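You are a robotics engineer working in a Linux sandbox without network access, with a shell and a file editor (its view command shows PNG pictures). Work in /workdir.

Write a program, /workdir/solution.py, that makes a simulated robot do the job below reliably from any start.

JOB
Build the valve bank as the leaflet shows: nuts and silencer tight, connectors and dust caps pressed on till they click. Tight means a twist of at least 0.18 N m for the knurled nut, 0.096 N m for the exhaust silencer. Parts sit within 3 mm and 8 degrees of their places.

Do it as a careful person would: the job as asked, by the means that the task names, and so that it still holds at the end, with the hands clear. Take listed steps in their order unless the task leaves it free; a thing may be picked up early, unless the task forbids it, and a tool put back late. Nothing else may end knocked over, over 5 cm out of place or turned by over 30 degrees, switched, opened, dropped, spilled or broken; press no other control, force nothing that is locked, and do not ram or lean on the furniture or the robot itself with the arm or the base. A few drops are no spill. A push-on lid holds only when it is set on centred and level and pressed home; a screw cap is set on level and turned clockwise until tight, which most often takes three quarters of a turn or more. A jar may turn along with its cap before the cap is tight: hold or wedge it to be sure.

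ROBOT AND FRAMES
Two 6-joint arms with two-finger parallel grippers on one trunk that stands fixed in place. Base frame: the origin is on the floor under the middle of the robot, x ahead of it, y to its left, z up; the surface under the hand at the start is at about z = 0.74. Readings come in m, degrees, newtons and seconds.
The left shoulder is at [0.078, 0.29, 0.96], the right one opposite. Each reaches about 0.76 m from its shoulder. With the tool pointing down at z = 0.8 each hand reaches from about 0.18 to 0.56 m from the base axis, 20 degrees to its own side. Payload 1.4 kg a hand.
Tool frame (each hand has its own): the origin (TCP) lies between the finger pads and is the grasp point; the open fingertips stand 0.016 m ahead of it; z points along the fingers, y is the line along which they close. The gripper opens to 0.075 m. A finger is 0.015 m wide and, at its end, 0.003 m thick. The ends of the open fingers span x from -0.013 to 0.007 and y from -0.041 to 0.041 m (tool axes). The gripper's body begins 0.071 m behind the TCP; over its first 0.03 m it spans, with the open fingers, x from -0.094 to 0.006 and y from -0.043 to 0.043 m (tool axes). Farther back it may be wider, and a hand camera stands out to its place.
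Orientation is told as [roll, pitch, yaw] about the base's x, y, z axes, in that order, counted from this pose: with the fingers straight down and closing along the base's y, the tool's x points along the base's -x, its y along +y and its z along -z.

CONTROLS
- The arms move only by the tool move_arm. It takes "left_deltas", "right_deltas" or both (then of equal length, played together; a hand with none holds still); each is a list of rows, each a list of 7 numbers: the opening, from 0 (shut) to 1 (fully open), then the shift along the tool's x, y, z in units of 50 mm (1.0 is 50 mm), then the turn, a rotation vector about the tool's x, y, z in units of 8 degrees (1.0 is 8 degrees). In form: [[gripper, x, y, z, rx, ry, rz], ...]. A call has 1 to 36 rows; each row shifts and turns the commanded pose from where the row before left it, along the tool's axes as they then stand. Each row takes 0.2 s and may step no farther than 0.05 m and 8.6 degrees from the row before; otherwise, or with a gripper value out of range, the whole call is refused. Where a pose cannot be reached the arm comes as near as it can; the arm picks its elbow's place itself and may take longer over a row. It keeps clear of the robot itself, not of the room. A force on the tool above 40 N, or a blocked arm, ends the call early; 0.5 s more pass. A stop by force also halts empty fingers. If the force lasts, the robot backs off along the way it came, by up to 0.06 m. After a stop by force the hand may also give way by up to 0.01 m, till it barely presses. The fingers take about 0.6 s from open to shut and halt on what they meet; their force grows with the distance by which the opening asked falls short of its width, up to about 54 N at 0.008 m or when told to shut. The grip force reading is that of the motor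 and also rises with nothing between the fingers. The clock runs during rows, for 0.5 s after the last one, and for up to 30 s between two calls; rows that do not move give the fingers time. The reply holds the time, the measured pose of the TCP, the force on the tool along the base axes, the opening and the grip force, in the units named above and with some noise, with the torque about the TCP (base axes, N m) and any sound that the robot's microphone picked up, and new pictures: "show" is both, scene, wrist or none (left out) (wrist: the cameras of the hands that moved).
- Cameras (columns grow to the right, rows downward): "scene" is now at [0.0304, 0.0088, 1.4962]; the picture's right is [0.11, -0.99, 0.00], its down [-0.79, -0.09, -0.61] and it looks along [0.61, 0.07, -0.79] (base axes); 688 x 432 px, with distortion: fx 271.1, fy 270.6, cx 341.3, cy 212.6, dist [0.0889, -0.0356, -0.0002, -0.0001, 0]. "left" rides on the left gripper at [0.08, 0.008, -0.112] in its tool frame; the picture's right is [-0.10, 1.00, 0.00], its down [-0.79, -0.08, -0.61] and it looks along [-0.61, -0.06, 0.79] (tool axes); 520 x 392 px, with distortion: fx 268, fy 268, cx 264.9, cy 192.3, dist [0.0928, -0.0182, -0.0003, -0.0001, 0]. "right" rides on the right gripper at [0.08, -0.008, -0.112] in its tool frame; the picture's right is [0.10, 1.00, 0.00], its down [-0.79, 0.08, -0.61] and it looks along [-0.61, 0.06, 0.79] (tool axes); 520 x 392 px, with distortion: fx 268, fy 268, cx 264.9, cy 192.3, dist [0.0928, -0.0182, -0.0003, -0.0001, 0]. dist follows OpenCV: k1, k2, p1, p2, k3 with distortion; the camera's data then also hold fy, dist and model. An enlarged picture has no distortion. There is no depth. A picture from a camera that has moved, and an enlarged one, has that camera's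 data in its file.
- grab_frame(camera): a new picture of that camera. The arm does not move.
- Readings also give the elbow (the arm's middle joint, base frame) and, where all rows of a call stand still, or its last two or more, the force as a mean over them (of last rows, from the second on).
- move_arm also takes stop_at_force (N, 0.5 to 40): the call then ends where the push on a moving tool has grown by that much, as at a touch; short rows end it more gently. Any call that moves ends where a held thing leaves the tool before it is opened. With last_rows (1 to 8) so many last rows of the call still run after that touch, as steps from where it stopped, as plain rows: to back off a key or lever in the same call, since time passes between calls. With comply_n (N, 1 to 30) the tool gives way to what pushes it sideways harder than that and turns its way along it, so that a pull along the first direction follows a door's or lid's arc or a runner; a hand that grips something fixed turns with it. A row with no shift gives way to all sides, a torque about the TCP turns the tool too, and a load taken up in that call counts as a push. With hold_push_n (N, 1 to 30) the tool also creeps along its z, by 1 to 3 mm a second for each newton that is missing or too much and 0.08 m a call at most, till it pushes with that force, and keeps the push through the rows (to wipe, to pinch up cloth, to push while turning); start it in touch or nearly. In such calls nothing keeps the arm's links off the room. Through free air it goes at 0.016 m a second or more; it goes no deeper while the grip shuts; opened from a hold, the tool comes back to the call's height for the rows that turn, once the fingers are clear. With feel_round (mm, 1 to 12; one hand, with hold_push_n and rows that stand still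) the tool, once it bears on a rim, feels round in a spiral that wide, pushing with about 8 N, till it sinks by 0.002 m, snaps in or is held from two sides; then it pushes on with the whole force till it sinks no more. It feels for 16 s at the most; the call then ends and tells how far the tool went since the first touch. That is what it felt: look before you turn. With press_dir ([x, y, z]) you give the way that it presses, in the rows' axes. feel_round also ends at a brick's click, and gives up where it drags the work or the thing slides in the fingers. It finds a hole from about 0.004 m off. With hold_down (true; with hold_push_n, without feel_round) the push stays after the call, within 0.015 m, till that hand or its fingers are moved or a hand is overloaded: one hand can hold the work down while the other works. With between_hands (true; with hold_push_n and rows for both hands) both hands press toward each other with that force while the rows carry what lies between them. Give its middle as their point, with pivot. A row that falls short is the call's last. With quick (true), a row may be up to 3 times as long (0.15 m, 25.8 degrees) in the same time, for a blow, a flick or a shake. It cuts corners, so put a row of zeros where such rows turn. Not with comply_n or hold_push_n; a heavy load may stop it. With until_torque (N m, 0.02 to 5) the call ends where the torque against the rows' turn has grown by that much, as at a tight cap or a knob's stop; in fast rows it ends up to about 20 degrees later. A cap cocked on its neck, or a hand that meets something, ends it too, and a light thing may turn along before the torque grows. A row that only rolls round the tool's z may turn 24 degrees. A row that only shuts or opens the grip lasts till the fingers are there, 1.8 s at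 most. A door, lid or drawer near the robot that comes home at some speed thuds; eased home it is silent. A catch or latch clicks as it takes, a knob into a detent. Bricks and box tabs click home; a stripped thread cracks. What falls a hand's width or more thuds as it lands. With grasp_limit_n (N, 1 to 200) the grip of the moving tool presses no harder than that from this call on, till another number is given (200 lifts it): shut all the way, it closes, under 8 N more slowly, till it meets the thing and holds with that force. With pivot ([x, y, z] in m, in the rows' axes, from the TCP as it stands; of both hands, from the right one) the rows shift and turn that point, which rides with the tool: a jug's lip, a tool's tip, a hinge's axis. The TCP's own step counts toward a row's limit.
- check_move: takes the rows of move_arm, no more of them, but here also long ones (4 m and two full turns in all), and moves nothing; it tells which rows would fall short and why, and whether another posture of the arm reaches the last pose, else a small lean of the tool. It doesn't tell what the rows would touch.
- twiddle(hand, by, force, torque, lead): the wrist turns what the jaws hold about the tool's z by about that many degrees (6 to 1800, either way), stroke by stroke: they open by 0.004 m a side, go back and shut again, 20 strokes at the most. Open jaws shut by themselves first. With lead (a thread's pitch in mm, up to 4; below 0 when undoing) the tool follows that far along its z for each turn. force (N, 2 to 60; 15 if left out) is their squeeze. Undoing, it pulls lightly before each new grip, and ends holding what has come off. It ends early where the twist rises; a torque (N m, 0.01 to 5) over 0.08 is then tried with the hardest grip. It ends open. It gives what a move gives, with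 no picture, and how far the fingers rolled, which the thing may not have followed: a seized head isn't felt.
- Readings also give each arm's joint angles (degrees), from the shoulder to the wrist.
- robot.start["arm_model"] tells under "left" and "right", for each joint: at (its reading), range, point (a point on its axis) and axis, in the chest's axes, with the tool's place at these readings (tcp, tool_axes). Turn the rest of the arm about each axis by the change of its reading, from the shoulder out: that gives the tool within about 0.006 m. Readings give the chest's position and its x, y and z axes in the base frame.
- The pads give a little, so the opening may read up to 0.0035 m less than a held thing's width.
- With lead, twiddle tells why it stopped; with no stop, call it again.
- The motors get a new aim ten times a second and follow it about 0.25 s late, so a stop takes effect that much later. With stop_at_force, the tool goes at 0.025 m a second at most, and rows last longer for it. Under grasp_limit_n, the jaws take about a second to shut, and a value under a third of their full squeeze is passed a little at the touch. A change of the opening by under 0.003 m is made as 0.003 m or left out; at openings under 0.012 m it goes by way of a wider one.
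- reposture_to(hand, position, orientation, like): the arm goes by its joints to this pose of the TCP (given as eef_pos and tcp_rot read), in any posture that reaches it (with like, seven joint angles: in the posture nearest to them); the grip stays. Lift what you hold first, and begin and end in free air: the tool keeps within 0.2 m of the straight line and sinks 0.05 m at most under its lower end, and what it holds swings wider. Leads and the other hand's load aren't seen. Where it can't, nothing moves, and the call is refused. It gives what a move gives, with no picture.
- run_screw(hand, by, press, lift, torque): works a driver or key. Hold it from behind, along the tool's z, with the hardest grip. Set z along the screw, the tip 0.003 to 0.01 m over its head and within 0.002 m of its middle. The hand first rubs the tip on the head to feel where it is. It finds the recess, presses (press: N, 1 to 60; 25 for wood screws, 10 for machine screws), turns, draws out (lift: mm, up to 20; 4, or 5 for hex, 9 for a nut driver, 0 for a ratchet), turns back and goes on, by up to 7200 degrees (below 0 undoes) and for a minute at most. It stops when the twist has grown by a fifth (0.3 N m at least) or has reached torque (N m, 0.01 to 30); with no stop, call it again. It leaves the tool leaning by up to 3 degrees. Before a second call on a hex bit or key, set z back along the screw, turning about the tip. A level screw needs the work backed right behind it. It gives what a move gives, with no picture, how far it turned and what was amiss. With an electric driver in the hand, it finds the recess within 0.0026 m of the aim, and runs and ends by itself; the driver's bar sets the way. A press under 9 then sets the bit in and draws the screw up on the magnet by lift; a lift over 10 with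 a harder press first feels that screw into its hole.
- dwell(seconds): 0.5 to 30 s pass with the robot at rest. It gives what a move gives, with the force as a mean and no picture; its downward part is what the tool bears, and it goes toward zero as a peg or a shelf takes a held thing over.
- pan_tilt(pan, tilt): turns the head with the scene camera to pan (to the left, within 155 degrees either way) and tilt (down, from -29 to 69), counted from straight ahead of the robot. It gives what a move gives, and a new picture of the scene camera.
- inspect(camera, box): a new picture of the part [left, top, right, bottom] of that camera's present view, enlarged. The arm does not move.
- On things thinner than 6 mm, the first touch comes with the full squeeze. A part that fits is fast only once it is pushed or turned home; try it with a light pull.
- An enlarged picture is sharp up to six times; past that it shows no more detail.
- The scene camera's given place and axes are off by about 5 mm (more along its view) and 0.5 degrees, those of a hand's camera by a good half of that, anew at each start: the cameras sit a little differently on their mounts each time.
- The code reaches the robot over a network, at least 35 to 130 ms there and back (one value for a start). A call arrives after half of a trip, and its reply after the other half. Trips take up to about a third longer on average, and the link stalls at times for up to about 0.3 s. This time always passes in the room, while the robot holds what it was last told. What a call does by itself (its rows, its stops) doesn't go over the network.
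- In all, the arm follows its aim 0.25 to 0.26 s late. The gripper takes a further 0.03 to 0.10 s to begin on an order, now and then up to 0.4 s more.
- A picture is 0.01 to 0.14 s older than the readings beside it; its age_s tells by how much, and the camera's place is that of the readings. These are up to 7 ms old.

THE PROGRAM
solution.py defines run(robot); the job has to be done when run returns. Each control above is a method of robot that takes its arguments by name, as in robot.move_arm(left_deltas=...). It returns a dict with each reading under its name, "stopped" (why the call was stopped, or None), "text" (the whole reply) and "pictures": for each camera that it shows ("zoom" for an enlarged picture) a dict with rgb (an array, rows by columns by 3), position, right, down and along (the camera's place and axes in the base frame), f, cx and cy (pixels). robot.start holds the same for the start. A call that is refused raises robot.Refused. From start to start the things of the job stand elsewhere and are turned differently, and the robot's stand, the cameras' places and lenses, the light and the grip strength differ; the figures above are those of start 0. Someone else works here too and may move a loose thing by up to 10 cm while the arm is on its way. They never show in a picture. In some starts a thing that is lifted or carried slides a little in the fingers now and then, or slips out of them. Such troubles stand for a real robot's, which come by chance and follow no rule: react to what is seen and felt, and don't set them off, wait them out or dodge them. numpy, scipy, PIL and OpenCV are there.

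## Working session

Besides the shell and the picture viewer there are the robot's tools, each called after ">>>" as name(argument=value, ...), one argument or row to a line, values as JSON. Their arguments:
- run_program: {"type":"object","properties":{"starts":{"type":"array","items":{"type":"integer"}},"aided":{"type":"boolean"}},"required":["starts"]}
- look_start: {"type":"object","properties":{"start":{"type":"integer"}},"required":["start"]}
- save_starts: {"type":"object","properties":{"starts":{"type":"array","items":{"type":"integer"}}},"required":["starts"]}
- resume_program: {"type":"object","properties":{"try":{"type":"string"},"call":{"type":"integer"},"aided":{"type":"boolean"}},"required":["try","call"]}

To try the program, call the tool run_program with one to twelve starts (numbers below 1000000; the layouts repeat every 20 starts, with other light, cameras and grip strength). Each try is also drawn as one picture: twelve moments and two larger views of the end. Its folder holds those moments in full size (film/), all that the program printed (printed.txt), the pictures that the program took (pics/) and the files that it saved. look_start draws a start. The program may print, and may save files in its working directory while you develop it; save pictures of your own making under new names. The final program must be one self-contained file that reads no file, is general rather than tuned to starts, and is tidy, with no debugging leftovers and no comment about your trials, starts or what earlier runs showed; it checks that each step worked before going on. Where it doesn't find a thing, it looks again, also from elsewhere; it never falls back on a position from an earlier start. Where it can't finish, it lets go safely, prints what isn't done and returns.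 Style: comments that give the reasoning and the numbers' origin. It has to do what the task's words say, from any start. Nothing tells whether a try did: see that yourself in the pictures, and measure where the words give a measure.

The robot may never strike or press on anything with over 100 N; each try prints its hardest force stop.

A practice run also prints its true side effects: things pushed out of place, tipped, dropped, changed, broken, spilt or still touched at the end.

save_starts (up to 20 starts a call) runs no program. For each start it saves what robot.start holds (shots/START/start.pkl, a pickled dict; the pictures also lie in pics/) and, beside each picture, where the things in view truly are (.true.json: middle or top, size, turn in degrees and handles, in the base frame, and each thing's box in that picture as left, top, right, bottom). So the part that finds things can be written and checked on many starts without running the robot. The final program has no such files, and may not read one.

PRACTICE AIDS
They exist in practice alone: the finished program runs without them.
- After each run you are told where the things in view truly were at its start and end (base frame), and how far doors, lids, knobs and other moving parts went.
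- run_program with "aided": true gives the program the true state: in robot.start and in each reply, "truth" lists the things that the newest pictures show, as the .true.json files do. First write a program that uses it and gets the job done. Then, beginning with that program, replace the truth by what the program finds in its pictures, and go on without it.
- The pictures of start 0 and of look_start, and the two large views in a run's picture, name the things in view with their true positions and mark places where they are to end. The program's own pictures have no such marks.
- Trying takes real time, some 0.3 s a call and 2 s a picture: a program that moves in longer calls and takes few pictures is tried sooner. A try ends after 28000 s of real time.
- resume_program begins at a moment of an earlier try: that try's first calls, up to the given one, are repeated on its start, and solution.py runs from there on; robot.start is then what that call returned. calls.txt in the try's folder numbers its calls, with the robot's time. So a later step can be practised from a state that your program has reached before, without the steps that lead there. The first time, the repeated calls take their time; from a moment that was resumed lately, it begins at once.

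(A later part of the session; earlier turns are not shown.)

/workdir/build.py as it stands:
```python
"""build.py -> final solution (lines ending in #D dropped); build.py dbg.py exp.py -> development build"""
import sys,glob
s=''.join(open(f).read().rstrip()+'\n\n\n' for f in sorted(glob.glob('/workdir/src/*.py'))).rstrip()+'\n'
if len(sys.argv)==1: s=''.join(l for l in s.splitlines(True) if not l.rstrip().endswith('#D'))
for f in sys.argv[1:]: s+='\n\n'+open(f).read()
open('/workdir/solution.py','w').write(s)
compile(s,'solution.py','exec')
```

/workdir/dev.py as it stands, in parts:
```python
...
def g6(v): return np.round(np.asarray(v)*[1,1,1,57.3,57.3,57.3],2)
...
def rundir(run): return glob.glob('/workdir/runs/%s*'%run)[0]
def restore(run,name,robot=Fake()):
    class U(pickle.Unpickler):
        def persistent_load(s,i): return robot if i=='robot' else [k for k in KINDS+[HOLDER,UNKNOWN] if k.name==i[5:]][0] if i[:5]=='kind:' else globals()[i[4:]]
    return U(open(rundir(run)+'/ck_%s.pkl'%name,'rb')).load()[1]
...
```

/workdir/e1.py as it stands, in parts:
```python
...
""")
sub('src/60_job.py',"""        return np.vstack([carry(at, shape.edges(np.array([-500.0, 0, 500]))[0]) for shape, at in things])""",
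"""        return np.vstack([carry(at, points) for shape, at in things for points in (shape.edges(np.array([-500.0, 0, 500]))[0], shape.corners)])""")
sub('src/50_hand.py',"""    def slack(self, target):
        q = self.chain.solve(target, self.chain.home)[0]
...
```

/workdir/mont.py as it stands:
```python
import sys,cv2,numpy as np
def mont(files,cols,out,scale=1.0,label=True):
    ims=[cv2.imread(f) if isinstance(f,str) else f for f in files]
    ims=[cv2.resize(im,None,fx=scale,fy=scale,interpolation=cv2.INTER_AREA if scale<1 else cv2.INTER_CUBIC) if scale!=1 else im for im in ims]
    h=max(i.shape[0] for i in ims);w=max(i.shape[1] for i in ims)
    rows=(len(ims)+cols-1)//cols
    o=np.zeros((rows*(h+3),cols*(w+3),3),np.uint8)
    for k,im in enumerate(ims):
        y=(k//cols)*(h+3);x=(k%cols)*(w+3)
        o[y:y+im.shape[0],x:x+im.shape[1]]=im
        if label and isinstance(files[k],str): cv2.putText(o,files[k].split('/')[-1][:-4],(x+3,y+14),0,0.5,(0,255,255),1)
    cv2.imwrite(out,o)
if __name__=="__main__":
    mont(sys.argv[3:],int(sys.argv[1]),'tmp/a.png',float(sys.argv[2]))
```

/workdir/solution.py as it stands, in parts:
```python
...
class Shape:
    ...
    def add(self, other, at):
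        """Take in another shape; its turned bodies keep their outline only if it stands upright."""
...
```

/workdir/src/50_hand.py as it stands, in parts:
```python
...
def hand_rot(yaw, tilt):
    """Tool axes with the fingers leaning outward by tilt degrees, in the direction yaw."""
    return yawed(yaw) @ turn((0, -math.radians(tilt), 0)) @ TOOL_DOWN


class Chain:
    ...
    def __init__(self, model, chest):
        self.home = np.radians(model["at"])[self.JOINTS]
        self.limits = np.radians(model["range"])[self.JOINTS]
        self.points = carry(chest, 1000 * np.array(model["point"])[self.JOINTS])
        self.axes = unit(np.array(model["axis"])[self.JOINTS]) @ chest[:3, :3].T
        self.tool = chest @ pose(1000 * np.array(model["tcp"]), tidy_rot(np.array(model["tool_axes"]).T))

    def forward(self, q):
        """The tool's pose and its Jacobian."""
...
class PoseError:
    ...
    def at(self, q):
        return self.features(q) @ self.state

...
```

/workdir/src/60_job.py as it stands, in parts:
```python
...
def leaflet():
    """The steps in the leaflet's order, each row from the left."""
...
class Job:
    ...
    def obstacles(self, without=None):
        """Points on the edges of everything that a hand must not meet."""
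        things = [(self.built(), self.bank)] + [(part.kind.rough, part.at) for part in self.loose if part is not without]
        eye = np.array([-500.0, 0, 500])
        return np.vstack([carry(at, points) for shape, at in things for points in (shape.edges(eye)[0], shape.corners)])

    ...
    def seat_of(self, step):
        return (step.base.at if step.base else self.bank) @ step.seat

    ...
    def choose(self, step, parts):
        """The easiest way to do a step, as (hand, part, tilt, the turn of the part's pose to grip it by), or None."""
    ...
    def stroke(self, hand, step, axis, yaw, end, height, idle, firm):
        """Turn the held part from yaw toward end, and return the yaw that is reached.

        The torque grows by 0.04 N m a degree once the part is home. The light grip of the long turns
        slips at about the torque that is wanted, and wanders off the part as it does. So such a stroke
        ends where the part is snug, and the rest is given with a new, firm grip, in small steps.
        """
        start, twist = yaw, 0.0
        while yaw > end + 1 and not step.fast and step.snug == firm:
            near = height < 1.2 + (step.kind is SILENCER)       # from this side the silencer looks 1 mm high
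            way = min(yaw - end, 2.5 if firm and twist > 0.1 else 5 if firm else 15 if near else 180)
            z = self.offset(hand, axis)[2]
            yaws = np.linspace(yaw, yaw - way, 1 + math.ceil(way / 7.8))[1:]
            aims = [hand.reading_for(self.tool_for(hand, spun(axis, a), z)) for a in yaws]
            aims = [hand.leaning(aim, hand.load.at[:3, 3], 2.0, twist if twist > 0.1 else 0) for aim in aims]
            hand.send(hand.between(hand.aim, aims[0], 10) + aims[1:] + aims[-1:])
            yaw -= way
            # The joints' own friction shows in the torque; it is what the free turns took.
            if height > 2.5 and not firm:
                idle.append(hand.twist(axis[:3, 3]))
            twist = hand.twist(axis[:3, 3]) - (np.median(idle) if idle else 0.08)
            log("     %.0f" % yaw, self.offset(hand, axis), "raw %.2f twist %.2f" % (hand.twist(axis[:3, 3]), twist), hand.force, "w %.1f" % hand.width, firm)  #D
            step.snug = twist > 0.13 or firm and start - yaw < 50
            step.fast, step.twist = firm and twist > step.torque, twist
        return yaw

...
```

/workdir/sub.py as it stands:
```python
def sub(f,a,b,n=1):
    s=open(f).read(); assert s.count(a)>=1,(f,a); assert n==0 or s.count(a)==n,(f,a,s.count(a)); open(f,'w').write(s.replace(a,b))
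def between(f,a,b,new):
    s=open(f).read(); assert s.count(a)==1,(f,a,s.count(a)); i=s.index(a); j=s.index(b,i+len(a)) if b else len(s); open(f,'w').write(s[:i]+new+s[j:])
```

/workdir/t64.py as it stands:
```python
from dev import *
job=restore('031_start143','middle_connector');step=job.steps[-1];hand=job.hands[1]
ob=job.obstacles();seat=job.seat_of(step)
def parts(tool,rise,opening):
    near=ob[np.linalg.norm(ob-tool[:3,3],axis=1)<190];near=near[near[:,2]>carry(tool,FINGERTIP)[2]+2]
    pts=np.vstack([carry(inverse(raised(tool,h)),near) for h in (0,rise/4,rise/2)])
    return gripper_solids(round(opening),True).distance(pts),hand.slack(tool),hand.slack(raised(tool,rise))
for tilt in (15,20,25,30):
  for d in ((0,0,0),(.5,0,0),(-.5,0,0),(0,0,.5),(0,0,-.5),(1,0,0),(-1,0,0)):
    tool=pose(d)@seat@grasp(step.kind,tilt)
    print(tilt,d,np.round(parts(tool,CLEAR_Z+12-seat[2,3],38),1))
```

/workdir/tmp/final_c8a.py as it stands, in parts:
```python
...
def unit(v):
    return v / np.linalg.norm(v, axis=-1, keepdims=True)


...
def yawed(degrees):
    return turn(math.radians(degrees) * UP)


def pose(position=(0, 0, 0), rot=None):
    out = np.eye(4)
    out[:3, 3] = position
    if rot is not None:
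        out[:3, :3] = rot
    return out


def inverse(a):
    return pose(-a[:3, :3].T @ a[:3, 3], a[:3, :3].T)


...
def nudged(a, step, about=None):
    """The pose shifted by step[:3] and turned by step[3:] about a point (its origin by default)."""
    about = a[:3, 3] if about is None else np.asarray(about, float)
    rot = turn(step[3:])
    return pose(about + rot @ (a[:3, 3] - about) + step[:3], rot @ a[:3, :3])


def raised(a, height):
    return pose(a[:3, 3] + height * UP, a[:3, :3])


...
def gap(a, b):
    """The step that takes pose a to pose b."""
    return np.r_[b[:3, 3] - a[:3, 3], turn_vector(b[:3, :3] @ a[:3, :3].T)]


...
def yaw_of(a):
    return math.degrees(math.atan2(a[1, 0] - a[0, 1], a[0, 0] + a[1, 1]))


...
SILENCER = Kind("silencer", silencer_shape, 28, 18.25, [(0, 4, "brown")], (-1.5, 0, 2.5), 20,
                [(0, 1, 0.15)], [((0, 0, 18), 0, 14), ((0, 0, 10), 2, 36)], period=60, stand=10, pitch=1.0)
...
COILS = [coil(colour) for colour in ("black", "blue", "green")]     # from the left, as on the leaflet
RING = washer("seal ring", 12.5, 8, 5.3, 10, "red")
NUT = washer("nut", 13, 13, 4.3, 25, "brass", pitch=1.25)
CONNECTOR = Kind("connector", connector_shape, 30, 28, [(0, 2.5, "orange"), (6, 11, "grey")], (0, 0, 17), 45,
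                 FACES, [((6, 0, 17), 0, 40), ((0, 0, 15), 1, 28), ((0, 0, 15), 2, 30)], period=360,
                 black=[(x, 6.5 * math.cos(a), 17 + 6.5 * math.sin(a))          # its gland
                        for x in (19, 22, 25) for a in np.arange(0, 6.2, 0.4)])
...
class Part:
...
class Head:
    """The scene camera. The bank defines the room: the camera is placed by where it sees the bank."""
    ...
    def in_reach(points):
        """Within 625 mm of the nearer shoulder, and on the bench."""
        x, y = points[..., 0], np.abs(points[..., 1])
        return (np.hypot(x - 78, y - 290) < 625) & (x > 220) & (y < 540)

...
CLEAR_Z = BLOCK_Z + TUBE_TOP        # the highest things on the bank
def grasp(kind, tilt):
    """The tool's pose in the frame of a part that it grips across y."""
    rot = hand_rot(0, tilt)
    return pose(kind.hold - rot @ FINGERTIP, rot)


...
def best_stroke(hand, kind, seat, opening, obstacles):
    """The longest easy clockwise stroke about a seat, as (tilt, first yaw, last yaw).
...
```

```bash
cd /workdir; cat src/40_fit.py; sed -n '75,$p' src/45_find.py
```

```text
# ---------------------------------------------------------------- fitting shapes to pictures

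class Picture:
    """One picture with its lens. Points are told in the camera's frame (right, down, along)."""

    def __init__(self, data):
        self.rgb = np.ascontiguousarray(data["rgb"], np.uint8)
        self.height, self.width = self.rgb.shape[:2]
        self.focal = np.array([data["f"], data.get("fy", data["f"])], float)
        self.centre = np.array([data["cx"], data["cy"]]) - 0.5      # cx and cy count from the first pixel's corner
        self.k1, self.k2 = data["dist"][:2] if "dist" in data else (0.0, 0.0)
        self.camera = pose(1000 * np.array(data["position"]),
                           tidy_rot(np.array([data["right"], data["down"], data["along"]]).T))
        self.smooth = cv2.GaussianBlur(self.rgb.astype(np.float32), (0, 0), 0.7)
        # Most pixels lie on plain surfaces, so the median gradient is the grain's.
        self.grain = float(np.median(self._contrast(self.smooth[::3, 2:] - self.smooth[::3, :-2], self.smooth[::3, 1:-1])))

    @staticmethod
    def _contrast(difference, level):
        """Colour difference, raised in the dark, where an edge of the same contrast is fainter."""
        return 10 * np.sqrt(difference ** 2 @ np.ones(3, np.float32) / (level @ np.full(3, 1 / 3, np.float32) + 20))

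    def pixels(self, points):
        flat = points[..., :2] / np.maximum(points[..., 2:], 1e-6)
        r2 = np.minimum((flat ** 2).sum(axis=-1, keepdims=True), 4.0)
        return flat * (1 + self.k1 * r2 + self.k2 * r2 ** 2) * self.focal + self.centre

    def rays(self, pixels):
        bent = (np.asarray(pixels, float) - self.centre) / self.focal
        flat = bent
        for _ in range(6):
            r2 = (flat ** 2).sum(axis=-1, keepdims=True)
            flat = bent / (1 + self.k1 * r2 + self.k2 * r2 ** 2)
        return np.concatenate([flat, np.ones_like(flat[..., :1])], axis=-1)

    def inside(self, pixels, margin=3):
        return ((pixels > margin) & (pixels < (self.width - 1 - margin, self.height - 1 - margin))).all(axis=-1)

    def box_round(self, point, span):
        """The box to enlarge for span mm across at a point; enlarging is sharp up to six times."""
        size = np.array([self.width, self.height], float)
        half = size / 2 * np.clip(span * self.focal[0] / point[2] / self.width, 1 / 6, 0.999)
        middle = np.clip(self.pixels(point), half, size - half)
        return [int(round(v)) for v in (*(middle - half), *(middle + half))]

    def colours(self, pixels):
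        pixels = np.asarray(pixels, np.float32)
        flat = pixels.reshape(len(pixels), -1, 2)
        out = cv2.remap(self.smooth, flat, None, cv2.INTER_LINEAR, borderMode=cv2.BORDER_REPLICATE)
        return out.reshape(pixels.shape[:-1] + (3,))

    def profiles(self, pixels, normals, reach):
        """Edge strength across each pixel's edge, from -reach to reach, averaged over 5 px along it."""
        across = np.arange(-reach - 1, reach + 2)[None, :, None] * normals[:, None]
        along = (normals[:, ::-1] * (-1, 1))[:, None]
        colour = sum(self.colours(pixels[:, None] + across + k * along) for k in (-2, -1, 0, 1, 2)) / 5
        return self._contrast(colour[:, 2:] - colour[:, :-2], colour[:, 1:-1])

    def nearest_edges(self, pixels, normals, reach):
        """Distance from each pixel to the likeliest edge along its normal, and that edge's weight."""
        strength = self.profiles(pixels, normals, reach + 1)
        before, here, after = strength[:, :-2], strength[:, 1:-1], strength[:, 2:]
        floor = 1.2 * self.grain + 1.5
        peak = (here >= before) & (here > after) & (here > floor)
        weight = np.where(peak, 1 - (floor / np.maximum(here, floor)) ** 0.7, 0)
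        offset = np.arange(-reach, reach + 1) + 0.5 * (after - before) / np.maximum(2 * here - before - after, 1e-6)
        best = np.argmax(weight * np.exp(-1.5 * np.minimum(offset / reach, 3) ** 2), axis=1)
        rows = np.arange(len(best))
        return np.clip(offset[rows, best], -reach - 1, reach + 1), weight[rows, best]


def visible_edges(picture, shape, at, blockers=()):
    """Indices of the shape's edge points that this picture shows, with all points and tangents.

    at is the shape's pose in the camera's frame; blockers are (shape, pose, margin) in front of it.
    """
    eye = inverse(at)[:3, 3]
    points, tangents = shape.edges(eye)
    seen = carry(at, points)
    steep = np.linalg.norm(np.cross(unit(points - eye), tangents), axis=1) > 0.25     # not seen end on
    index = np.flatnonzero((seen[:, 2] > 30) & picture.inside(picture.pixels(seen)) & steep)
    for other, other_at, margin in blockers:
        back = inverse(other_at)
        index = index[~other.hides(carry(back, seen[index]), back[:3, 3], margin)]
    return index[~shape.hides(points[index], eye)], points, tangents


def edge_normals(picture, at, points, tangents):
    pixels = picture.pixels(carry(at, points))
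    along = unit(picture.pixels(carry(at, points + 0.05 * tangents)) - pixels)
    return pixels, along[:, ::-1] * (1, -1)


def slide_onto(picture, shape, at, reach, blockers=(), about=(0, 0, 0)):
    """Turn the view so that the shape's edges best cover the picture's, trying all shifts up to reach mm."""
    index, points, tangents = visible_edges(picture, shape, at, blockers)
    if len(index) < 10:
        return at
    index = index[::max(1, len(index) // 500)]
    pixels, normals = edge_normals(picture, at, points[index], tangents[index])
    middle = carry(at, about)
    reach_px = reach * picture.focal[0] / middle[2]
    shrink = max(1.0, reach_px / 20)         # search on a coarser picture when the way is long
    low = np.maximum(pixels.min(axis=0) - reach_px - 4 * shrink, 0).astype(int)
    high = (pixels.max(axis=0) + reach_px + 4 * shrink).astype(int)
    small = picture.smooth[low[1]:high[1], low[0]:high[0]]
    small = cv2.resize(small, None, fx=1 / shrink, fy=1 / shrink, interpolation=cv2.INTER_AREA)
    gx, gy = (cv2.Sobel(small, cv2.CV_32F, *order, scale=0.25) for order in ((1, 0), (0, 1)))
    span = int(reach_px / shrink) + 1
    spots = np.round((pixels - low + 0.5) / shrink - 0.5).astype(int)
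    sector = np.round(np.arctan2(normals[:, 1], normals[:, 0]) / np.pi * 8).astype(int) % 8
    score = np.zeros((2 * span + 1,) * 2, np.float32)
    for k in np.unique(sector):
        c, s = math.cos(k * np.pi / 8), math.sin(k * np.pi / 8)
        # An edge counts only as far as it runs the right way, and a strong one little more than a weak one.
        match = picture._contrast(c * gx + s * gy, small) - picture._contrast(c * gy - s * gx, small)
        match = np.tanh(np.maximum(match, 0) / (2 * picture.grain + 8)).astype(np.float32)
        match = np.pad(cv2.GaussianBlur(match, (0, 0), 1.0), (span, span + 1))
        for u, v in spots[sector == k]:
            score += match[v:v + 2 * span + 1, u:u + 2 * span + 1]
    v, u = np.unravel_index(np.argmax(score), score.shape)
    anchor = np.median(pixels, axis=0)
    a, b = unit(picture.rays([anchor, anchor + (np.array([u, v]) - span) * shrink]))
    at = nudged(at, np.r_[0, 0, 0, np.cross(a, b)], (0, 0, 0))
    return slide_onto(picture, shape, at, reach / 8, blockers, about) if shrink > 1.5 else at


class Fit:
    """A fitted pose, its covariance (steps in the camera's frame) and the share of edge points found."""

    def __init__(self, at, covariance, share, count):
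        self.at, self.covariance, self.share, self.count = at, covariance, share, count

    def merit(self):
        return self.share if self.count > 30 else 0.0


def spread(shift, degrees, axes=None):
    """Inverse covariance of a pose from its standard errors along and about the given axes."""
    weights = np.diag(1 / np.r_[np.broadcast_to(shift, 3), np.radians(np.broadcast_to(degrees, 3))] ** 2)
    both = np.kron(np.eye(2), np.eye(3) if axes is None else axes)
    return both @ weights @ both.T


def fit_shape(pictures, shape, start, prior, trust, blockers=(), reaches=(6, 4, 3, 2, 2)):
    """Pose of a shape in the frame of the camera that took all the pictures.

    The pose is drawn toward prior with the inverse covariance trust. Each round matches the edge
    points to edges within a reach (px), then solves with outliers weighted down.
    """
    at = start
    normal_matrix, found, total = trust, 0, 0
    for reach in reaches:
        matches = []
        for picture in pictures:
            index, points, tangents = visible_edges(picture, shape, at, blockers)
            if len(index):
                pixels, normals = edge_normals(picture, at, points[index], tangents[index])
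                offset, weight = picture.nearest_edges(pixels, normals, reach)
                matches.append((picture, points[index], normals, pixels + offset[:, None] * normals, weight))
        for _ in range(3):
            normal_matrix, pull, found, total = trust.copy(), trust @ gap(at, prior), 0, 0
            for picture, points, normals, targets, weight in matches:
                seen = carry(at, points)
                pixels = picture.pixels(seen)
                error = ((targets - pixels) * normals).sum(axis=1)
                slope = np.stack([((picture.pixels(seen + 0.01 * e) - pixels) * normals).sum(axis=1) / 0.01
                                  for e in np.eye(3)], axis=1)
                jacobian = np.c_[slope, np.cross(seen - at[:3, 3], slope)]
                # An edge is good to 0.3 px and the model to 0.06 mm; neighbours share their errors,
                # so some eight points count as one.
                variance = 0.3 ** 2 + (0.06 * picture.focal[0] / seen[:, 2]) ** 2
                w = weight / (1 + error ** 2 / (variance + (reach / 4) ** 2)) ** 2 / variance / 8
                normal_matrix += jacobian.T @ (w[:, None] * jacobian)
                pull += jacobian.T @ (w * error)
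                found += np.count_nonzero((weight > 0.1) & (error ** 2 < 6 * variance))
                total += len(error)
            at = nudged(at, np.linalg.solve(normal_matrix, pull))
    return Fit(at, np.linalg.inv(normal_matrix), found / max(total, 1), total)


def search_shape(picture, shape, prior, covariance, blockers=(), enough=0.7):
    """Fit a shape from a rough pose: where it is expected and, unless that fits well, wherever it could be."""
    trust = np.linalg.inv(covariance)
    sideways = math.sqrt(np.linalg.eigvalsh(covariance[:2, :2])[-1])
    best = None
    if sideways < 1.5:
        best = fit_shape([picture], shape, prior, prior, trust, blockers)
    twist = math.sqrt(covariance[5, 5])
    for roll in (0, 1, -1, 2, -2) if twist > 0.015 else (0,):
        if best and best.share > enough:
            break
        start = slide_onto(picture, shape, nudged(prior, np.r_[0, 0, 0, 0, 0, roll * twist]), 4 + 3 * sideways, blockers)
        for reaches in ((12, 10, 8, 6, 4, 3, 2, 2), (5, 4, 3, 2)):
            fit = fit_shape([picture], shape, start, prior, trust / 2, blockers, reaches)
            fit = fit_shape([picture], shape, fit.at, prior, trust, blockers, reaches=(2,))
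            if not best or fit.share > best.share:
                best = fit
            if best.share > enough:
                break
    return best


def search_leaning(picture, shape, prior, blockers, round_part):
    """Fit a part that may have tipped by up to some 25 degrees, and shifted by some millimetres."""
    axes = prior[:3, :3]
    trust = spread(4, (15, 15, 0.01 if round_part else 8), axes)
    fits = []
    for lean, count in ((0, 1), (9, 6), (20, 10)):
        for angle in np.arange(count) * 2 * np.pi / count:
            tip = axes @ np.radians((lean * math.cos(angle), lean * math.sin(angle), 0))
            start = slide_onto(picture, shape, nudged(prior, np.r_[0, 0, 0, tip]), 14, blockers)
            fits.append(fit_shape([picture], shape, start, prior, trust, blockers, reaches=(12, 10, 8, 6, 4, 3, 2, 2)))
        if max(map(Fit.merit, fits)) > 0.8:
            break
    return max(fits, key=Fit.merit)


# ---------------------------------------------------------------- finding the parts from the head

# Hue (degrees), saturation and value of each material. The block's top is taken as white, which
# removes the light's strength and cast; the ranges leave room for shading and grain.
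ANY = (-999, 999)
COLOURS = {
    "bench": ((155, 195), (0.2, 1), (0.2, 0.8)),
    "board": (ANY, (0, 0.2), (0.3, 9)),         # with the shadows on it
    "shade": (ANY, ANY, (0, 0.55)),
    "black": (ANY, (0, 0.45), (0, 0.42)),
    "grey": (ANY, (0, 0.22), (0.45, 0.88)),
    "steel": (ANY, (0, 0.2), (0.8, 1.25)),
    "red": ((-15, 14), (0.5, 1), (0.5, 9)),
    "orange": ((15, 36), (0.45, 1), (0.8, 9)),
    "brown": ((18, 37), (0.45, 1), (0.35, 1)),
    "brass": ((35, 47), (0.5, 0.78), (0.68, 1.08)),
    "yellow": ((43, 58), (0.7, 1), (0.92, 9)),
    "green": ((115, 153), (0.38, 1), (0.45, 9)),
    "blue": ((205, 240), (0.45, 1), (0.55, 9)),
}


def to_hsv(rgb):
    hsv = cv2.cvtColor(np.float32(rgb).reshape(1, -1, 3), cv2.COLOR_RGB2HSV).reshape(rgb.shape)
    hsv[..., 0] = wrapped(hsv[..., 0] - 120) + 120          # keep the reds together
    return hsv


def has_colour(hsv, name):
    return np.all([(hsv[..., k] >= low) & (hsv[..., k] <= high) for k, (low, high) in enumerate(COLOURS[name])], axis=0)


def coverage(picture, shape, at, blockers=(), reach=2):
    """How well the shape's edges lie on edges of the picture, to within reach px: 0 to 1."""
    index, points, tangents = visible_edges(picture, shape, at, blockers)
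    if len(index) < 20:
        return 0.0
    offset, weight = picture.nearest_edges(*edge_normals(picture, at, points[index], tangents[index]), reach)
    return float(np.mean(weight * np.exp(-2 * (offset / reach) ** 2)))


class Head:
    """The scene camera. The bank defines the room: the camera is placed by where it sees the bank."""

    # Pan and tilt. The first puts the bench, from 0.25 to 0.75 m ahead, in the middle of the view.
    POSES = [(0.0, 56.0), (0.0, 48.0), (12.0, 56.0), (-12.0, 56.0)]
    BANK_AREA = (510.0, 0.0, BLOCK_Z)

    def __init__(self, robot, pan, tilt):
        self.robot = robot
        self.lens = Picture(robot.pan_tilt(pan=pan, tilt=tilt)["pictures"]["scene"])
        self.camera = self.lens.camera
        self.white = None

    def tile(self, point, span=500):
        box = self.lens.box_round(carry(inverse(self.camera), point), span)
        return Picture(self.robot.inspect(camera="scene", box=box)["pictures"]["zoom"])

    def find_bank(self):
        """The bank's pose, or None. It is bolted level, so its fitted height and lean correct the camera."""
        shape, back = bank_shape(2.0), inverse(self.lens.camera)
        doubt = np.linalg.inv(spread((35, 35, 7), (0.6, 0.6, 5), back[:3, :3]))
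        for shift in ((0, 0, 0), (0, 130, 0), (0, -130, 0), (-100, 0, 0), (100, 0, 0)):
            guess = pose(np.add(self.BANK_AREA, shift))
            picture = self.tile(guess[:3, 3])
            fit = search_shape(picture, shape, back @ guess, doubt)
            if fit.share > 0.6:
                seen = picture.camera @ fit.at
                bank = pose((*seen[:2, 3], BLOCK_Z), yawed(yaw_of(seen)))
                self.camera = bank @ inverse(fit.at)
                bare = [(x, y, 0) for x in (-25, -15) for y in (-100, -40, -32, 32, 40, 98)]
                self.white = np.median(picture.colours(picture.pixels(carry(fit.at, bare))), axis=0)
                return bank
        return None

    def survey(self, kinds, built, bank):
        """A list of Part: those of these kinds that stand upright on the bench, and unknown things."""
        found, odd, eye = [], [], self.camera[:3, 3]
        known = Shape().add(built, bank).add(Shape().lathe([(5.3, 0), (5.3, 3)], *EXHAUST), bank)
        for x, y in [(x, y) for x in (390, 600) for y in (340, 0, -340)]:
            picture = self.tile((x, y, MAT_Z))
            hsv = to_hsv(picture.smooth / self.white)
            odd.append(self.odd_points(picture, hsv, bank))
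            for kind in kinds:
                found += [self.examine(picture, kind, top) for top in self.tops(picture, hsv, kind)
                          if self.in_reach(top) and not known.hides(top[None], eye, 3.0)[0]]
        parts = []
        # Tiles overlap, and a piece of one thing may pass for another: the best sighting stands.
        # A true one finds over 0.55 of its edges, a chance match about 0.4; a plain box is more easily mistaken.
        for rating, part in sorted(found, key=lambda entry: (entry[1].kind is HOLDER, -entry[0])):
            least = 0.72 if part.kind is HOLDER else 0.5
            if rating > least and not known.hides(carry(part.at, [part.kind.middle]), eye, 1.0)[0]:
                parts.append(part)
                known.add(part.kind.rough, part.at)
                if part.kind is SILENCER:       # its holder, turned any way
                    known.add(Shape().lathe([(19, -10), (19, 0)]), part.at)
        odd = np.unique(2 * np.round(np.vstack(odd) / 2), axis=0)           # one point for every 2 x 2 mm
        odd = odd[self.in_reach(odd) & ~known.hides(odd, eye, 5.0)]
        self.odd = odd  #D
        while len(odd):
            crowd = cKDTree(odd).query_ball_point(odd, 12, return_length=True)
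            if crowd.max() < 35:            # half of what a dust cap covers
                break
            away = np.linalg.norm(odd - odd[crowd.argmax()], axis=1)
            x, y, z = odd[away < 28].mean(axis=0)
            parts.append(Part(UNKNOWN, pose((x, y, MAT_Z if z < BLOCK_Z else BLOCK_Z)), strayed=True))
            parts[-1].crowd = crowd.max()  #D
            odd = odd[away > 45]
        return parts

    @staticmethod
    def in_reach(points):
        """Within 625 mm of the nearer shoulder, and on the bench."""
        x, y = points[..., 0], np.abs(points[..., 1])
        return (np.hypot(x - 78, y - 290) < 625) & (x > 220) & (y < 540)

    def odd_points(self, picture, hsv, bank):
        """Points on bench or block that show a foreign colour, or a sharp edge that is not a board's rim."""
        bench = has_colour(hsv, "bench")
        foreign = cv2.morphologyEx(np.uint8(~bench & ~has_colour(hsv, "board")), cv2.MORPH_OPEN, np.ones((7, 7)))
        edge = np.hypot(*(cv2.Sobel(hsv[..., 2], cv2.CV_32F, *order, scale=0.125) for order in ((1, 0), (0, 1)))) > 0.035
        rows, columns = np.nonzero(foreign | edge & ~cv2.dilate(np.uint8(bench), np.ones((15, 15))))
        rays = picture.rays(np.c_[columns, rows]) @ self.camera[:3, :3].T
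        low, high = (self.camera[:3, 3] + rays * (z - self.camera[2, 3]) / rays[:, 2:] for z in (MAT_Z, BLOCK_Z + 6))
        on_block = (np.abs(carry(inverse(bank), high)[:, :2] - (-13, -20)) < (36, 120)).all(axis=1)
        return np.where(on_block[:, None], high, low)

    def tops(self, picture, hsv, kind):
        """Places where the kind's rings of colour show, in a map of the plane of its top at 1 mm a pixel."""
        z = MAT_Z + kind.stand + kind.height
        frame = np.array([(0, 0), (1, 0), (1, 1), (0, 1)]) * (picture.width, picture.height)
        rays = picture.rays(frame) @ self.camera[:3, :3].T
        corners = self.camera[:2, 3] + rays[:, :2] * (z - self.camera[2, 3]) / rays[:, 2:]
        low = corners.min(axis=0)
        size = tuple(int(v) for v in np.minimum(corners.max(axis=0) - low, 1000))
        warp = cv2.getPerspectiveTransform(np.float32(frame), np.float32(corners - low))
        radius = np.hypot(*np.mgrid[-17:18, -17:18])
        score = 1.0
        for inner, outer, colour in kind.top:
            ring = np.float32((radius >= inner) & (radius <= outer))
            coloured = cv2.warpPerspective(np.float32(has_colour(hsv, colour)), warp, size)
            score *= cv2.filter2D(coloured, -1, ring / ring.sum())
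        score = cv2.GaussianBlur(score, (0, 0), 1.0)
        while score.max() > 0.4:
            row, column = np.unravel_index(np.argmax(score), score.shape)
            yield np.array([low[0] + column, low[1] + row, z])
            score[max(row - 18, 0):row + 19, max(column - 18, 0):column + 19] = 0

    def examine(self, picture, kind, top):
        """The best fit of the kind standing under this top: the share of its edges found, and the part."""
        back = inverse(self.camera)
        trust = spread(3, (2, 2, 6 if kind.period else 0.5), back[:3, :3])
        guesses = [back @ pose(top - kind.height * UP, yawed(yaw)) for yaw in np.arange(0, kind.period or 1, 4)]
        guesses.sort(key=lambda at: -coverage(picture, kind.rough, at) - self.blackness(picture, kind, at))
        fits = [fit_shape([picture], kind.rough, slide_onto(picture, kind.rough, at, 12), at, trust,
                          reaches=(6, 5, 4, 3, 2, 2)) for at in guesses[:6]]
        best = max(fits, key=lambda fit: fit.share + self.blackness(picture, kind, fit.at))
        seen = self.camera @ best.at
        whole = picture.inside(picture.pixels(carry(best.at, kind.rough.points))).all()
        return best.share * whole, Part(kind, pose((*seen[:2, 3], MAT_Z + kind.stand), yawed(yaw_of(seen))))

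    def blackness(self, picture, kind, at):
        """A bonus of up to 0.3 for a pose that puts the kind's black places on black."""
        shown = kind.black[~kind.rough.hides(kind.black, inverse(at)[:3, 3], -2.0)]
        if not len(shown):
            return 0.0
        return 0.3 * has_colour(to_hsv(picture.colours(picture.pixels(carry(at, shown))) / self.white), "black").mean()


def identify(picture, kind, back, spot, blockers):
    """The fit of a part that lies, any way up, within 20 mm and its own height of a spot.

    back leads from the room to the camera.
    """
    centre, up = kind.rough.points.mean(axis=0), back[:3, 2]

    def slid(at):           # over the surface that it lies on, to where it best covers the picture's edges
        for reach in (20 + kind.height, 10):
            old, ray = carry(at, centre), carry(slide_onto(picture, kind.rough, at, reach, blockers, centre), centre)
            at = nudged(at, np.r_[ray * (old @ up) / (ray @ up) - old, 0, 0, 0])
        return at

    def merit(fit):         # a side with few edges fits many things, so it is the edges found that count, less those missed
        return fit.count * (fit.share - 0.45)

    fits = []
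    for down in kind.rests:
        yaws = range(0, 360 if abs(down[2]) < 0.5 else kind.period or 1, 9)
        guesses = [slid(back @ kind.resting(down, yaw, spot)) for yaw in yaws]
        for at in sorted(guesses, key=lambda at: -coverage(picture, kind.rough, at, blockers, 6))[:6]:
            trust = spread(5, (6, 6, 6 if kind.period else 0.01), at[:3, :3])
            fits.append((fit_shape([picture], kind.shape, at, at, trust, blockers, reaches=(12, 10, 8, 6, 4, 3, 2, 2)), at))
    fits.sort(key=lambda entry: -merit(entry[0]))
    if fits[0][0].share < 0.75:     # it may lean on a board's edge
        fits += [(search_leaning(picture, kind.shape, at, blockers, not kind.period), at) for _, at in fits[:2]]
    identify.fits = [fit for fit, _ in fits]  #D
    return max((fit for fit, _ in fits), key=merit)


def coil_by_colour(picture, at):
    """Which coil this is. Red is over 0.75 of the strongest colour on the black one, and under 0.55 on the others."""
    body = list(itertools.product((-9, 0, 9), (-9, 0, 9), (12, 21, 30)))
    red, green, blue = np.median(picture.colours(picture.pixels(carry(at, body))), axis=0)
    return COILS[0 if red > 0.65 * max(green, blue) else 1 if blue > green else 2]
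```

```bash
cd /workdir; cat > t67.py <<'E'
from dev import *
job=restore('031_start143','middle_connector');rng=np.random.default_rng(0)
def mk(k,full,lo):
  def solve(self,target,q):
    scale=np.array([1,1,1,200,200,200.0])
    for it in range(40):
        tool,jacobian=self.forward(q)
        miss,jacobian=scale*gap(tool,target),scale[:,None]*jacobian
        if np.linalg.norm(miss)<0.02: break
        step=np.linalg.solve(jacobian.T@jacobian+(10+k*np.linalg.norm(miss))*np.eye(6),jacobian.T@miss)
        q=q+step*min(1,0.3/np.abs(step).max())
        if full: q=np.clip(q,*self.limits.T)
        q[2]=max(q[2],math.radians(lo))
    return q,float(np.linalg.norm(miss)),it
  return solve
V=[mk(0,1,2),mk(100,1,2),mk(100,1,10),mk(100,0,2),mk(100,0,10),mk(60,0,10)]
for hand in job.hands[1:]:
    c=hand.chain;N=0;bad=np.zeros((2,len(V)),int);its=np.zeros(len(V))
    while N<400:
        t=pose((rng.uniform(400,600),np.sign(c.points[0,1])*rng.uniform(-130,450),rng.uniform(820,960)),hand_rot(rng.uniform(-100,100),rng.uniform(5,30)))
        g,m,_=V[4](c,t,c.home)
        if m>.1 or not 16<np.degrees(g[2])<55 or np.degrees(abs(g[3]))>86 or np.degrees(abs(g[5]))>116: continue
        N+=1;far=pose(unit((t[:3,3]-c.points[0])*(1,1,0))*rng.uniform(5,50))@t
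        for k,s in enumerate(V):
            bad[0,k]+=s(c,t,s(c,far,c.home)[0])[1]>.5;r=s(c,t,c.home);bad[1,k]+=r[1]>.5;its[k]+=r[2]/400
    print(hand.side,bad,its)
t=raised(job.seat_of(job.steps[-1])@grasp(CONNECTOR,15),CLEAR_Z+12-job.seat_of(job.steps[-1])[2,3])
for s in V:
    q,m,it=s(c,t,c.home);r=s(c,nudged(t,-hand.error.at(q)),q);print(np.degrees(q),m,np.degrees(r[0]),r[1:],g6(hand.error.at(q)))
E
python3 t67.py
```

```text
right [[125   0   0   0   0   0]
 [  0   0   0   0   0   0]] [6.78 9.49 9.49 9.49 9.49 8.46]
[24.78 63.04 27.67 75.35 96.18 23.84] 3.2331675306916994 [25.24 57.74 36.8  68.48 96.06 24.73] (0.0014201375834246716, 3) [ 3.42 -4.14 -3.96 -1.75  2.91  0.35]
[24.78 69.81 13.76 82.27 96.18 23.83] 2.1422741084899393 [25.28 76.17  2.   88.   96.16 24.8 ] (15.241262268472406, 39) [ 3.91 -3.96 -3.75 -1.69  2.97  0.38]
[24.78 69.81 13.76 82.27 96.18 23.83] 2.1422741084899393 [25.28 71.83 10.   84.36 96.17 24.82] (12.55293704690173, 39) [ 3.91 -3.96 -3.75 -1.69  2.97  0.38]
[24.78 69.81 13.76 82.27 96.18 23.83] 2.1422741084899393 [25.28 76.14  2.   88.54 96.16 24.8 ] (16.848220574905888, 39) [ 3.91 -3.96 -3.75 -1.69  2.97  0.38]
[24.78 69.81 13.76 82.27 96.18 23.83] 2.1422741084899393 [25.28 71.83 10.   84.36 96.17 24.82] (12.55293704690173, 39) [ 3.91 -3.96 -3.75 -1.69  2.97  0.38]
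[24.78 69.81 13.76 82.27 96.18 23.83] 2.142274108489976 [25.28 72.09 10.   84.64 96.17 24.81] (15.556187665443105, 39) [ 3.91 -3.96 -3.75 -1.69  2.97  0.38]
```

```bash
cd /workdir; sed -i 's/^V=.*/V=[mk(0,1,2),mk(0,1,15),mk(30,1,15),mk(100,1,15),mk(30,1,16)]/; s/V\[4\](c/V[3](c/; s/16<np.degrees(g\[2\])/18<np.degrees(g[2])/; s/rng.uniform(5,50))@t/rng.uniform(5,30))@t/' t67.py; python3 t67.py
```

```text
right [[76  0  0  0  0]
 [ 0  0  0  0  0]] [6.78 6.78 7.63 9.48 7.63]
[24.78 63.04 27.67 75.35 96.18 23.84] 3.2331675306916994 [25.24 57.74 36.8  68.48 96.06 24.73] (0.0014201375834246716, 3) [ 3.42 -4.14 -3.96 -1.75  2.91  0.35]
[24.78 75.82 15.   88.   96.18 23.83] 59.80695019033465 [25.32 57.11 38.91 67.02 96.43 24.83] (0.0004767738798722273, 4) [ 3.87 -3.59 -0.03 -1.45  3.06  0.47]
[24.78 69.7  15.   82.17 96.18 23.83] 6.818261189611223 [25.27 57.43 37.51 68.08 96.16 24.77] (0.0040661832793997205, 6) [ 3.87 -3.95 -3.48 -1.67  2.96  0.38]
[24.78 69.47 15.   81.91 96.18 23.83] 4.026638423385449 [25.27 57.43 37.47 68.11 96.15 24.76] (0.0035108083500457166, 11) [ 3.86 -3.97 -3.62 -1.68  2.96  0.38]
[24.78 69.39 16.   81.86 96.18 23.83] 9.111908793517584 [25.27 57.46 37.46 68.11 96.16 24.77] (0.01631152605563908, 5) [ 3.83 -3.95 -3.39 -1.67  2.95  0.39]
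```

```bash
cd /workdir; python3 - <<'E'
from sub import *
f='src/50_hand.py'
sub(f,'''        self.limits = np.radians(model["range"])[self.JOINTS]
''','''        self.limits = np.radians(model["range"])[self.JOINTS]
        self.limits[2, 0] = math.radians(15)    # by these axes the arm is straight at 14, and bends backward below that
''')
E
sed -i 's/^job=restore(\(.*\));step=job.steps\[-1\];hand=job.hands\[1\]/&;hand.chain.limits[2,0]=math.radians(15)/' t64.py; python3 t64.py | head -7
cat > t68.py <<'E'
from dev import *
log=lambda *a:None
for run in sys.argv[1:]:
    job=restore(run,'silencer_in');hand=job.hands[1];step=job.steps[0];hand.chain.limits[2,0]=math.radians(15)
    seat=pose(job.seat_of(step)[:3,3]);ob=job.obstacles()
    print(run,best_stroke(hand,SILENCER,seat,32.25,ob),re.findall(r'stroke .*',open(rundir(run)+'/log.txt').read())[0] if (re:=__import__('re')) else 0)
E
python3 t68.py 031_start13{5,6,7,8,9} 031_start14{0,1,2,3}; for r in runs/031_start1*; do grep -A1 "==== silencer" $r/log.txt >/dev/null; echo -n "$(sed -n '/==== silencer/,/==== left dust/p' $r/log.txt | grep -E "^  stroke" | tr '\n' ' ') $(grep '==== left dust' $r/log.txt | awk '{print $NF}');"; done
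```

```text
15 (0, 0, 0) [17.8 36.9 25.5]
15 (0.5, 0, 0) [18.2 36.6 25. ]
15 (-0.5, 0, 0) [17.3 37.2 25.9]
15 (0, 0, 0.5) [17.9 36.8 25.3]
15 (0, 0, -0.5) [17.7 37.  25.7]
15 (1, 0, 0) [18.7 36.3 24.5]
15 (-1, 0, 0) [16.9 37.6 26.4]
031_start135 (25, 120, 60) stroke 25 120 60
031_start136 (15, -20, -80) stroke 15 -20 -80
031_start137 (15, -20, -80) stroke 15 -20 -80
031_start138 (15, -20, -80) stroke 15 -20 -80
031_start139 (15, -20, -80) stroke 15 -20 -80
031_start140 (15, -20, -80) stroke 15 -20 -80
031_start141 (15, -20, -80) stroke 15 -20 -80
031_start142 (25, 120, 60) stroke 25 120 60
031_start143 (15, -20, -80) stroke 15 -20 -80
  stroke 25 120 60  381.1;  stroke 15 -20 -80  393.6;  stroke 15 -20 -80  403.2;  stroke 15 -20 -80  399.4;  stroke 15 -20 -80  449.9;  stroke 15 -20 -80  449.5;  stroke 15 -20 -80  417.7;  stroke 25 120 60  403.7;  stroke 15 -20 -80  360.5;  stroke 15 -20 -80  392.9;  stroke 25 120 60  349.9;  stroke 15 -20 -80  399.3;
```

```bash
cd /workdir; python3 - <<'E'
import glob,re
for r in sorted(glob.glob('runs/03*_start*')):
    L=open(r+'/log.txt').read().split('==== ')
    out=[]
    for blk in L:
        name=blk.split('[')[0].strip()
        if name=='silencer' or 'nut' in name:
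            f=re.findall(r'fitted p\d+ %s \S+ \d+ \[(.*?)\] slide \S+ lean (\S+) yaw (\S+)'%name,blk)
            z=[float(x[0].split()[2]) for x in f]
            out.append('%s n%d z0 %.1f last %s'%(name[:4],blk.count('settle')-1,z[0],' '.join('%.1f'%v for v in z[-3:])))
    print(r[-3:],' | '.join(out))
E
```

```text
123 sile n25 z0 3.7 last -0.1 0.4 -0.2 | left n20 z0 7.2 last -0.1 0.0 0.1 | midd n17 z0 7.2 last 0.0 0.1 0.2 | righ n16 z0 7.1 last 0.5 0.1 0.2
130 sile n25 z0 3.9 last -0.3 -0.1 0.1 | left n23 z0 7.2 last -0.1 -0.1 -0.0 | midd n18 z0 7.0 last -0.1 0.0 0.1 | righ n16 z0 7.1 last 0.5 -0.0 0.3
131 sile n26 z0 3.7 last -0.4 0.3 -0.4 | left n19 z0 7.5 last 0.3 0.0 -0.1 | midd n17 z0 7.3 last -0.0 0.3 0.6 | righ n16 z0 7.3 last 0.4 0.8 0.1
132 sile n25 z0 3.9 last 0.2 -0.1 -0.1 | left n19 z0 7.8 last 0.4 0.1 0.1 | midd n17 z0 7.2 last -0.1 0.1 0.5 | righ n16 z0 7.2 last 0.5 0.1 0.2
133 sile n24 z0 4.0 last 0.1 -0.5 -0.1 | left n19 z0 7.5 last 0.4 0.1 0.2 | midd n18 z0 7.4 last 0.2 0.2 0.2 | righ n16 z0 6.9 last 0.3 0.4 0.4
134 sile n25 z0 4.0 last 0.4 0.4 -0.2 | left n20 z0 7.3 last -0.2 -0.2 -0.2 | midd n17 z0 7.1 last -0.0 0.0 0.0 | righ n16 z0 7.1 last 0.2 0.1 0.1
135 sile n26 z0 3.9 last -0.0 -0.2 -0.1 | left n19 z0 7.2 last 0.2 0.0 0.3 | midd n17 z0 7.3 last 0.1 0.6 0.5 | righ n16 z0 7.3 last 0.6 0.3 0.2
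136 sile n25 z0 4.0 last 0.1 -0.1 -0.0 | left n20 z0 7.1 last -0.1 -0.1 -0.1 | midd n17 z0 7.3 last 0.0 0.1 0.3 | righ n16 z0 7.0 last 0.3 0.0 -0.1
137 sile n25 z0 4.1 last 0.2 -0.0 0.1 | left n24 z0 7.4 last -0.1 -0.1 -0.0 | midd n21 z0 7.3 last -0.1 0.1 0.2 | righ n16 z0 7.0 last 0.1 0.3 0.3
138 sile n26 z0 4.1 last 0.1 -0.0 -0.1 | left n20 z0 7.3 last -0.5 -0.3 -0.1 | midd n16 z0 6.9 last 0.3 -0.1 -0.1 | righ n16 z0 7.0 last 0.4 0.1 0.1
139 sile n25 z0 3.8 last 0.1 0.1 0.1 | left n23 z0 7.3 last -0.1 -0.1 0.0 | midd n18 z0 6.9 last -0.2 0.0 0.0 | righ n17 z0 6.7 last -0.5 0.1 0.1
140 sile n25 z0 4.3 last 0.2 0.1 0.1 | left n23 z0 7.3 last -0.1 -0.2 -0.2 | midd n18 z0 7.0 last -0.1 -0.1 0.1 | righ n16 z0 6.8 last -0.1 -0.9 0.1
141 sile n25 z0 4.0 last 0.2 0.0 0.3 | left n24 z0 7.4 last 0.1 0.1 -0.1 | midd n17 z0 6.4 last -0.3 -0.1 -0.0 | righ n16 z0 7.0 last 0.2 -0.1 0.1
142 sile n25 z0 3.5 last -0.0 0.3 -0.3 | left n20 z0 7.6 last -0.1 -0.2 -0.1 | midd n17 z0 7.3 last 0.1 0.3 0.3 | righ n16 z0 7.3 last 0.5 0.2 0.2
143 sile n23 z0 3.6 last 0.2 0.1 0.0 | left n19 z0 7.5 last 0.1 0.0 -0.2 | midd n17 z0 7.2 last 0.1 0.2 0.4 | righ n16 z0 7.1 last 0.3 -0.0 -0.1
144 sile n26 z0 4.2 last 0.2 0.0 0.0 | left n21 z0 7.4 last -0.0 0.0 0.1 | midd n17 z0 6.9 last -0.1 0.1 0.2 | righ n16 z0 7.2 last 0.5 0.1 0.2
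145 sile n24 z0 4.0 last 0.1 0.5 -0.2 | left n21 z0 7.4 last 0.1 -0.1 -0.1 | midd n17 z0 7.2 last 0.0 0.0 0.0 | righ n16 z0 7.1 last 0.6 0.1 0.2
146 sile n25 z0 4.1 last 0.2 -0.0 0.1 | left n20 z0 7.3 last -0.0 -0.0 0.0 | midd n17 z0 7.3 last -0.1 0.1 0.1 | righ n16 z0 7.1 last 0.5 0.1 0.2
```

```bash
cd /workdir; python3 - <<'E'
from sub import *
sub('src/60_job.py',"# from this side the silencer looks 1 mm high","# the last turn; the silencer's height is 1 mm less sure")
E
cat > t69.py <<'E'
from dev import *
import copy
log=lambda *a:None
run=sys.argv[1];rng=np.random.default_rng(int(sys.argv[2]))
first=restore(run,'silencer_in');base=first.loose+first.taken
def frame(parts,kind,yawkind):
    c=np.mean([p.at[:3,3] for p in parts if p.kind is kind],axis=0);y=np.mean([yaw_of(p.at) for p in parts if p.kind in yawkind])
    return pose((c[0],c[1],0),yawed(y))
L=[p for p in base if p.at[1,3]>0];R=[p for p in base if p.at[1,3]<0]
fl,fr=frame(L,RING,COILS),frame(R,NUT,[CONNECTOR])
for trial in range(int(sys.argv[3])):
    job=restore(run,'right_connector');job.steps=leaflet()
    for h in job.hands: h.chain.limits[2,0]=math.radians(15)
    a=(rng.choice([375,575]),rng.choice([250,350]),rng.choice([-38,0,38]));b=(rng.choice([365,570]),rng.choice([-295,-425]),rng.choice([-38,0,38]))
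    job.loose=[Part(p.kind,pose((*a[:2],0),yawed(a[2]))@inverse(fl)@p.at) for p in L]+[Part(p.kind,pose((*b[:2],0),yawed(b[2]))@inverse(fr)@p.at) for p in R]
    out=['far:'+p.kind.name for p in job.loose if not Head.in_reach(p.at[:3,3])]
    for step in job.steps:
        parts=[p for p in job.loose if p.kind is step.kind]
        costs=[];log=lambda *a:costs.append(float(a[0].split()[1]))
        w=job.choose(step,parts)
        if not w: out.append('NONE %s %s'%(step.name,parts[0].at[:2,3].round()));job.loose.remove(parts[0])
        else:
            job.loose.remove(w[1])
            if costs[0]>18: out.append('%s %.0f t%d'%(step.name,costs[0],w[2]))
        step.at=job.seat_of(step)
    print([int(v) for v in a],[int(v) for v in b],out,flush=True)
E
(timeout 560 python3 t69.py 031_start139 1 9 > tmp/o1.txt 2>&1 & timeout 560 python3 t69.py 031_start143 2 9 > tmp/o2.txt 2>&1; wait); cat tmp/o1.txt tmp/o2.txt
```

```text
choose 25.6 right [ 672. -370.] tilt 50 yaw -9
Traceback (most recent call last):
  File "/workdir/t69.py", line 24, in <module>
    if costs[0]>18: out.append('%s %.0f t%d'%(step.name,costs[0],w[2]))
       ~~~~~^^^
IndexError: list index out of range
choose 9.2 right [ 465. -214.] tilt 20 yaw 11
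Traceback (most recent call last):
  File "/workdir/t69.py", line 24, in <module>
    if costs[0]>18: out.append('%s %.0f t%d'%(step.name,costs[0],w[2]))
       ~~~~~^^^
IndexError: list index out of range
```

```bash
cd /workdir; sed -i 's/costs=\[\];log=lambda/costs=[];sys.modules["dev"].log=lambda/' t69.py; (timeout 560 python3 t69.py 031_start139 1 9 > tmp/o1.txt 2>&1 & timeout 560 python3 t69.py 031_start143 2 9 > tmp/o2.txt 2>&1; wait); cat tmp/o1.txt tmp/o2.txt
```

```text
[375, 350, 38] [570, -295, -38] ['silencer 26 t50']
[575, 350, -38] [365, -425, 0] ['NONE left coil [681. 360.]']
[375, 350, -38] [365, -425, 0] []
[375, 250, 38] [570, -425, 0] ['far:silencer', 'silencer 27 t50']
[575, 250, 0] [570, -295, -38] ['silencer 26 t50']
[375, 250, 38] [365, -295, 0] []
[575, 250, 0] [365, -295, 38] []
[375, 250, 0] [365, -295, 38] []
[575, 350, -38] [570, -295, 0] ['silencer 27 t50', 'NONE left coil [681. 360.]']
[575, 250, -38] [365, -295, 38] []
[375, 250, 0] [570, -425, 38] ['silencer 21 t30']
[575, 250, 38] [365, -425, -38] []
[375, 350, -38] [570, -295, -38] ['silencer 21 t30']
[575, 250, 38] [570, -425, 0] ['far:silencer', 'silencer 28 t50']
[375, 350, 38] [570, -425, 38] ['silencer 21 t30']
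[375, 250, -38] [365, -295, 0] []
[575, 350, 38] [570, -425, 38] ['silencer 21 t30']
[575, 250, 38] [570, -295, 0] ['silencer 28 t50']
```

```bash
cd /workdir; python3 build.py; cp solution.py tmp/final_c8b.py; wc solution.py; grep -nE "#D|log\(|checkpoint|open\(|pickle|truth|last_fit|g6\(|trial|run 0|start [0-9]" solution.py; awk 'length>125' solution.py | wc -l; python3 -m pyflakes solution.py 2>&1 | head; python3 - <<'E'
import ast,builtins
src=open('/workdir/solution.py').read();t=ast.parse(src)
defined=set(dir(builtins))
for n in ast.walk(t):
    if isinstance(n,(ast.FunctionDef,ast.ClassDef)): defined.add(n.name)
    elif isinstance(n,ast.Name) and isinstance(n.ctx,ast.Store): defined.add(n.id)
    elif isinstance(n,ast.arg): defined.add(n.arg)
    elif isinstance(n,ast.alias): defined.add((n.asname or n.name).split('.')[0])
    elif isinstance(n,ast.ExceptHandler) and n.name: defined.add(n.name)
print('undefined',{n.id for n in ast.walk(t) if isinstance(n,ast.Name) and n.id not in defined})
for f in ast.walk(t):
    if isinstance(f,ast.FunctionDef):
        st={n.id for n in ast.walk(f) if isinstance(n,ast.Name) and isinstance(n.ctx,ast.Store)};ld={n.id for n in ast.walk(f) if isinstance(n,ast.Name) and isinstance(n.ctx,ast.Load)}
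        if st-ld-{'_'}: print('unused',f.name,st-ld)
E
```

```text
  1995  13197 101910 solution.py
1
python3.13: No module named pyflakes
undefined set()
```

```bash
cd /workdir; awk 'length>125' solution.py; grep -n -B2 -A3 "except self.robot.Refused" solution.py; grep -n -A8 "def look_at_bank" solution.py; grep -n -A4 "def let_go" solution.py
```

```text
        options = [(*best_variant(hand, kind, seen, hold, kind.height + 10, kind.width + 14, obstacles, step.liked_yaw), hold)
1066-                                              orientation=angles.tolist(),
1067-                                              like=list(self.reply[self.side + "_joint angles"])))
1068:        except self.robot.Refused:
1069-            pass                            # the old aim still serves; the next renewal mends it
1070-
1071-    @staticmethod
1449:    def look_at_bank(self, hand, others=()):
1450-        """Correct the hand's pose by a picture of the bank; others are things that may hide it."""
1451-        seen = hand.sight(hand.picture(), self.built(), self.bank, others=others, least=0.42)
1452-        return seen is not None
1453-
1454-    def acquaint(self, hand):
1455-        """Before a hand first works, learn how its camera sits and how far its readings are off."""
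1456-        side = np.sign(hand.chain.points[0, 1])
1457-        # Place, yaw and tilt: unlike postures over the bench, in which the joints' errors can be told apart.
1113:    def let_go(self):
1114-        self.relax()
1115-        self.load = None
1116-        self.grip(self.width + 11)
1117-
```

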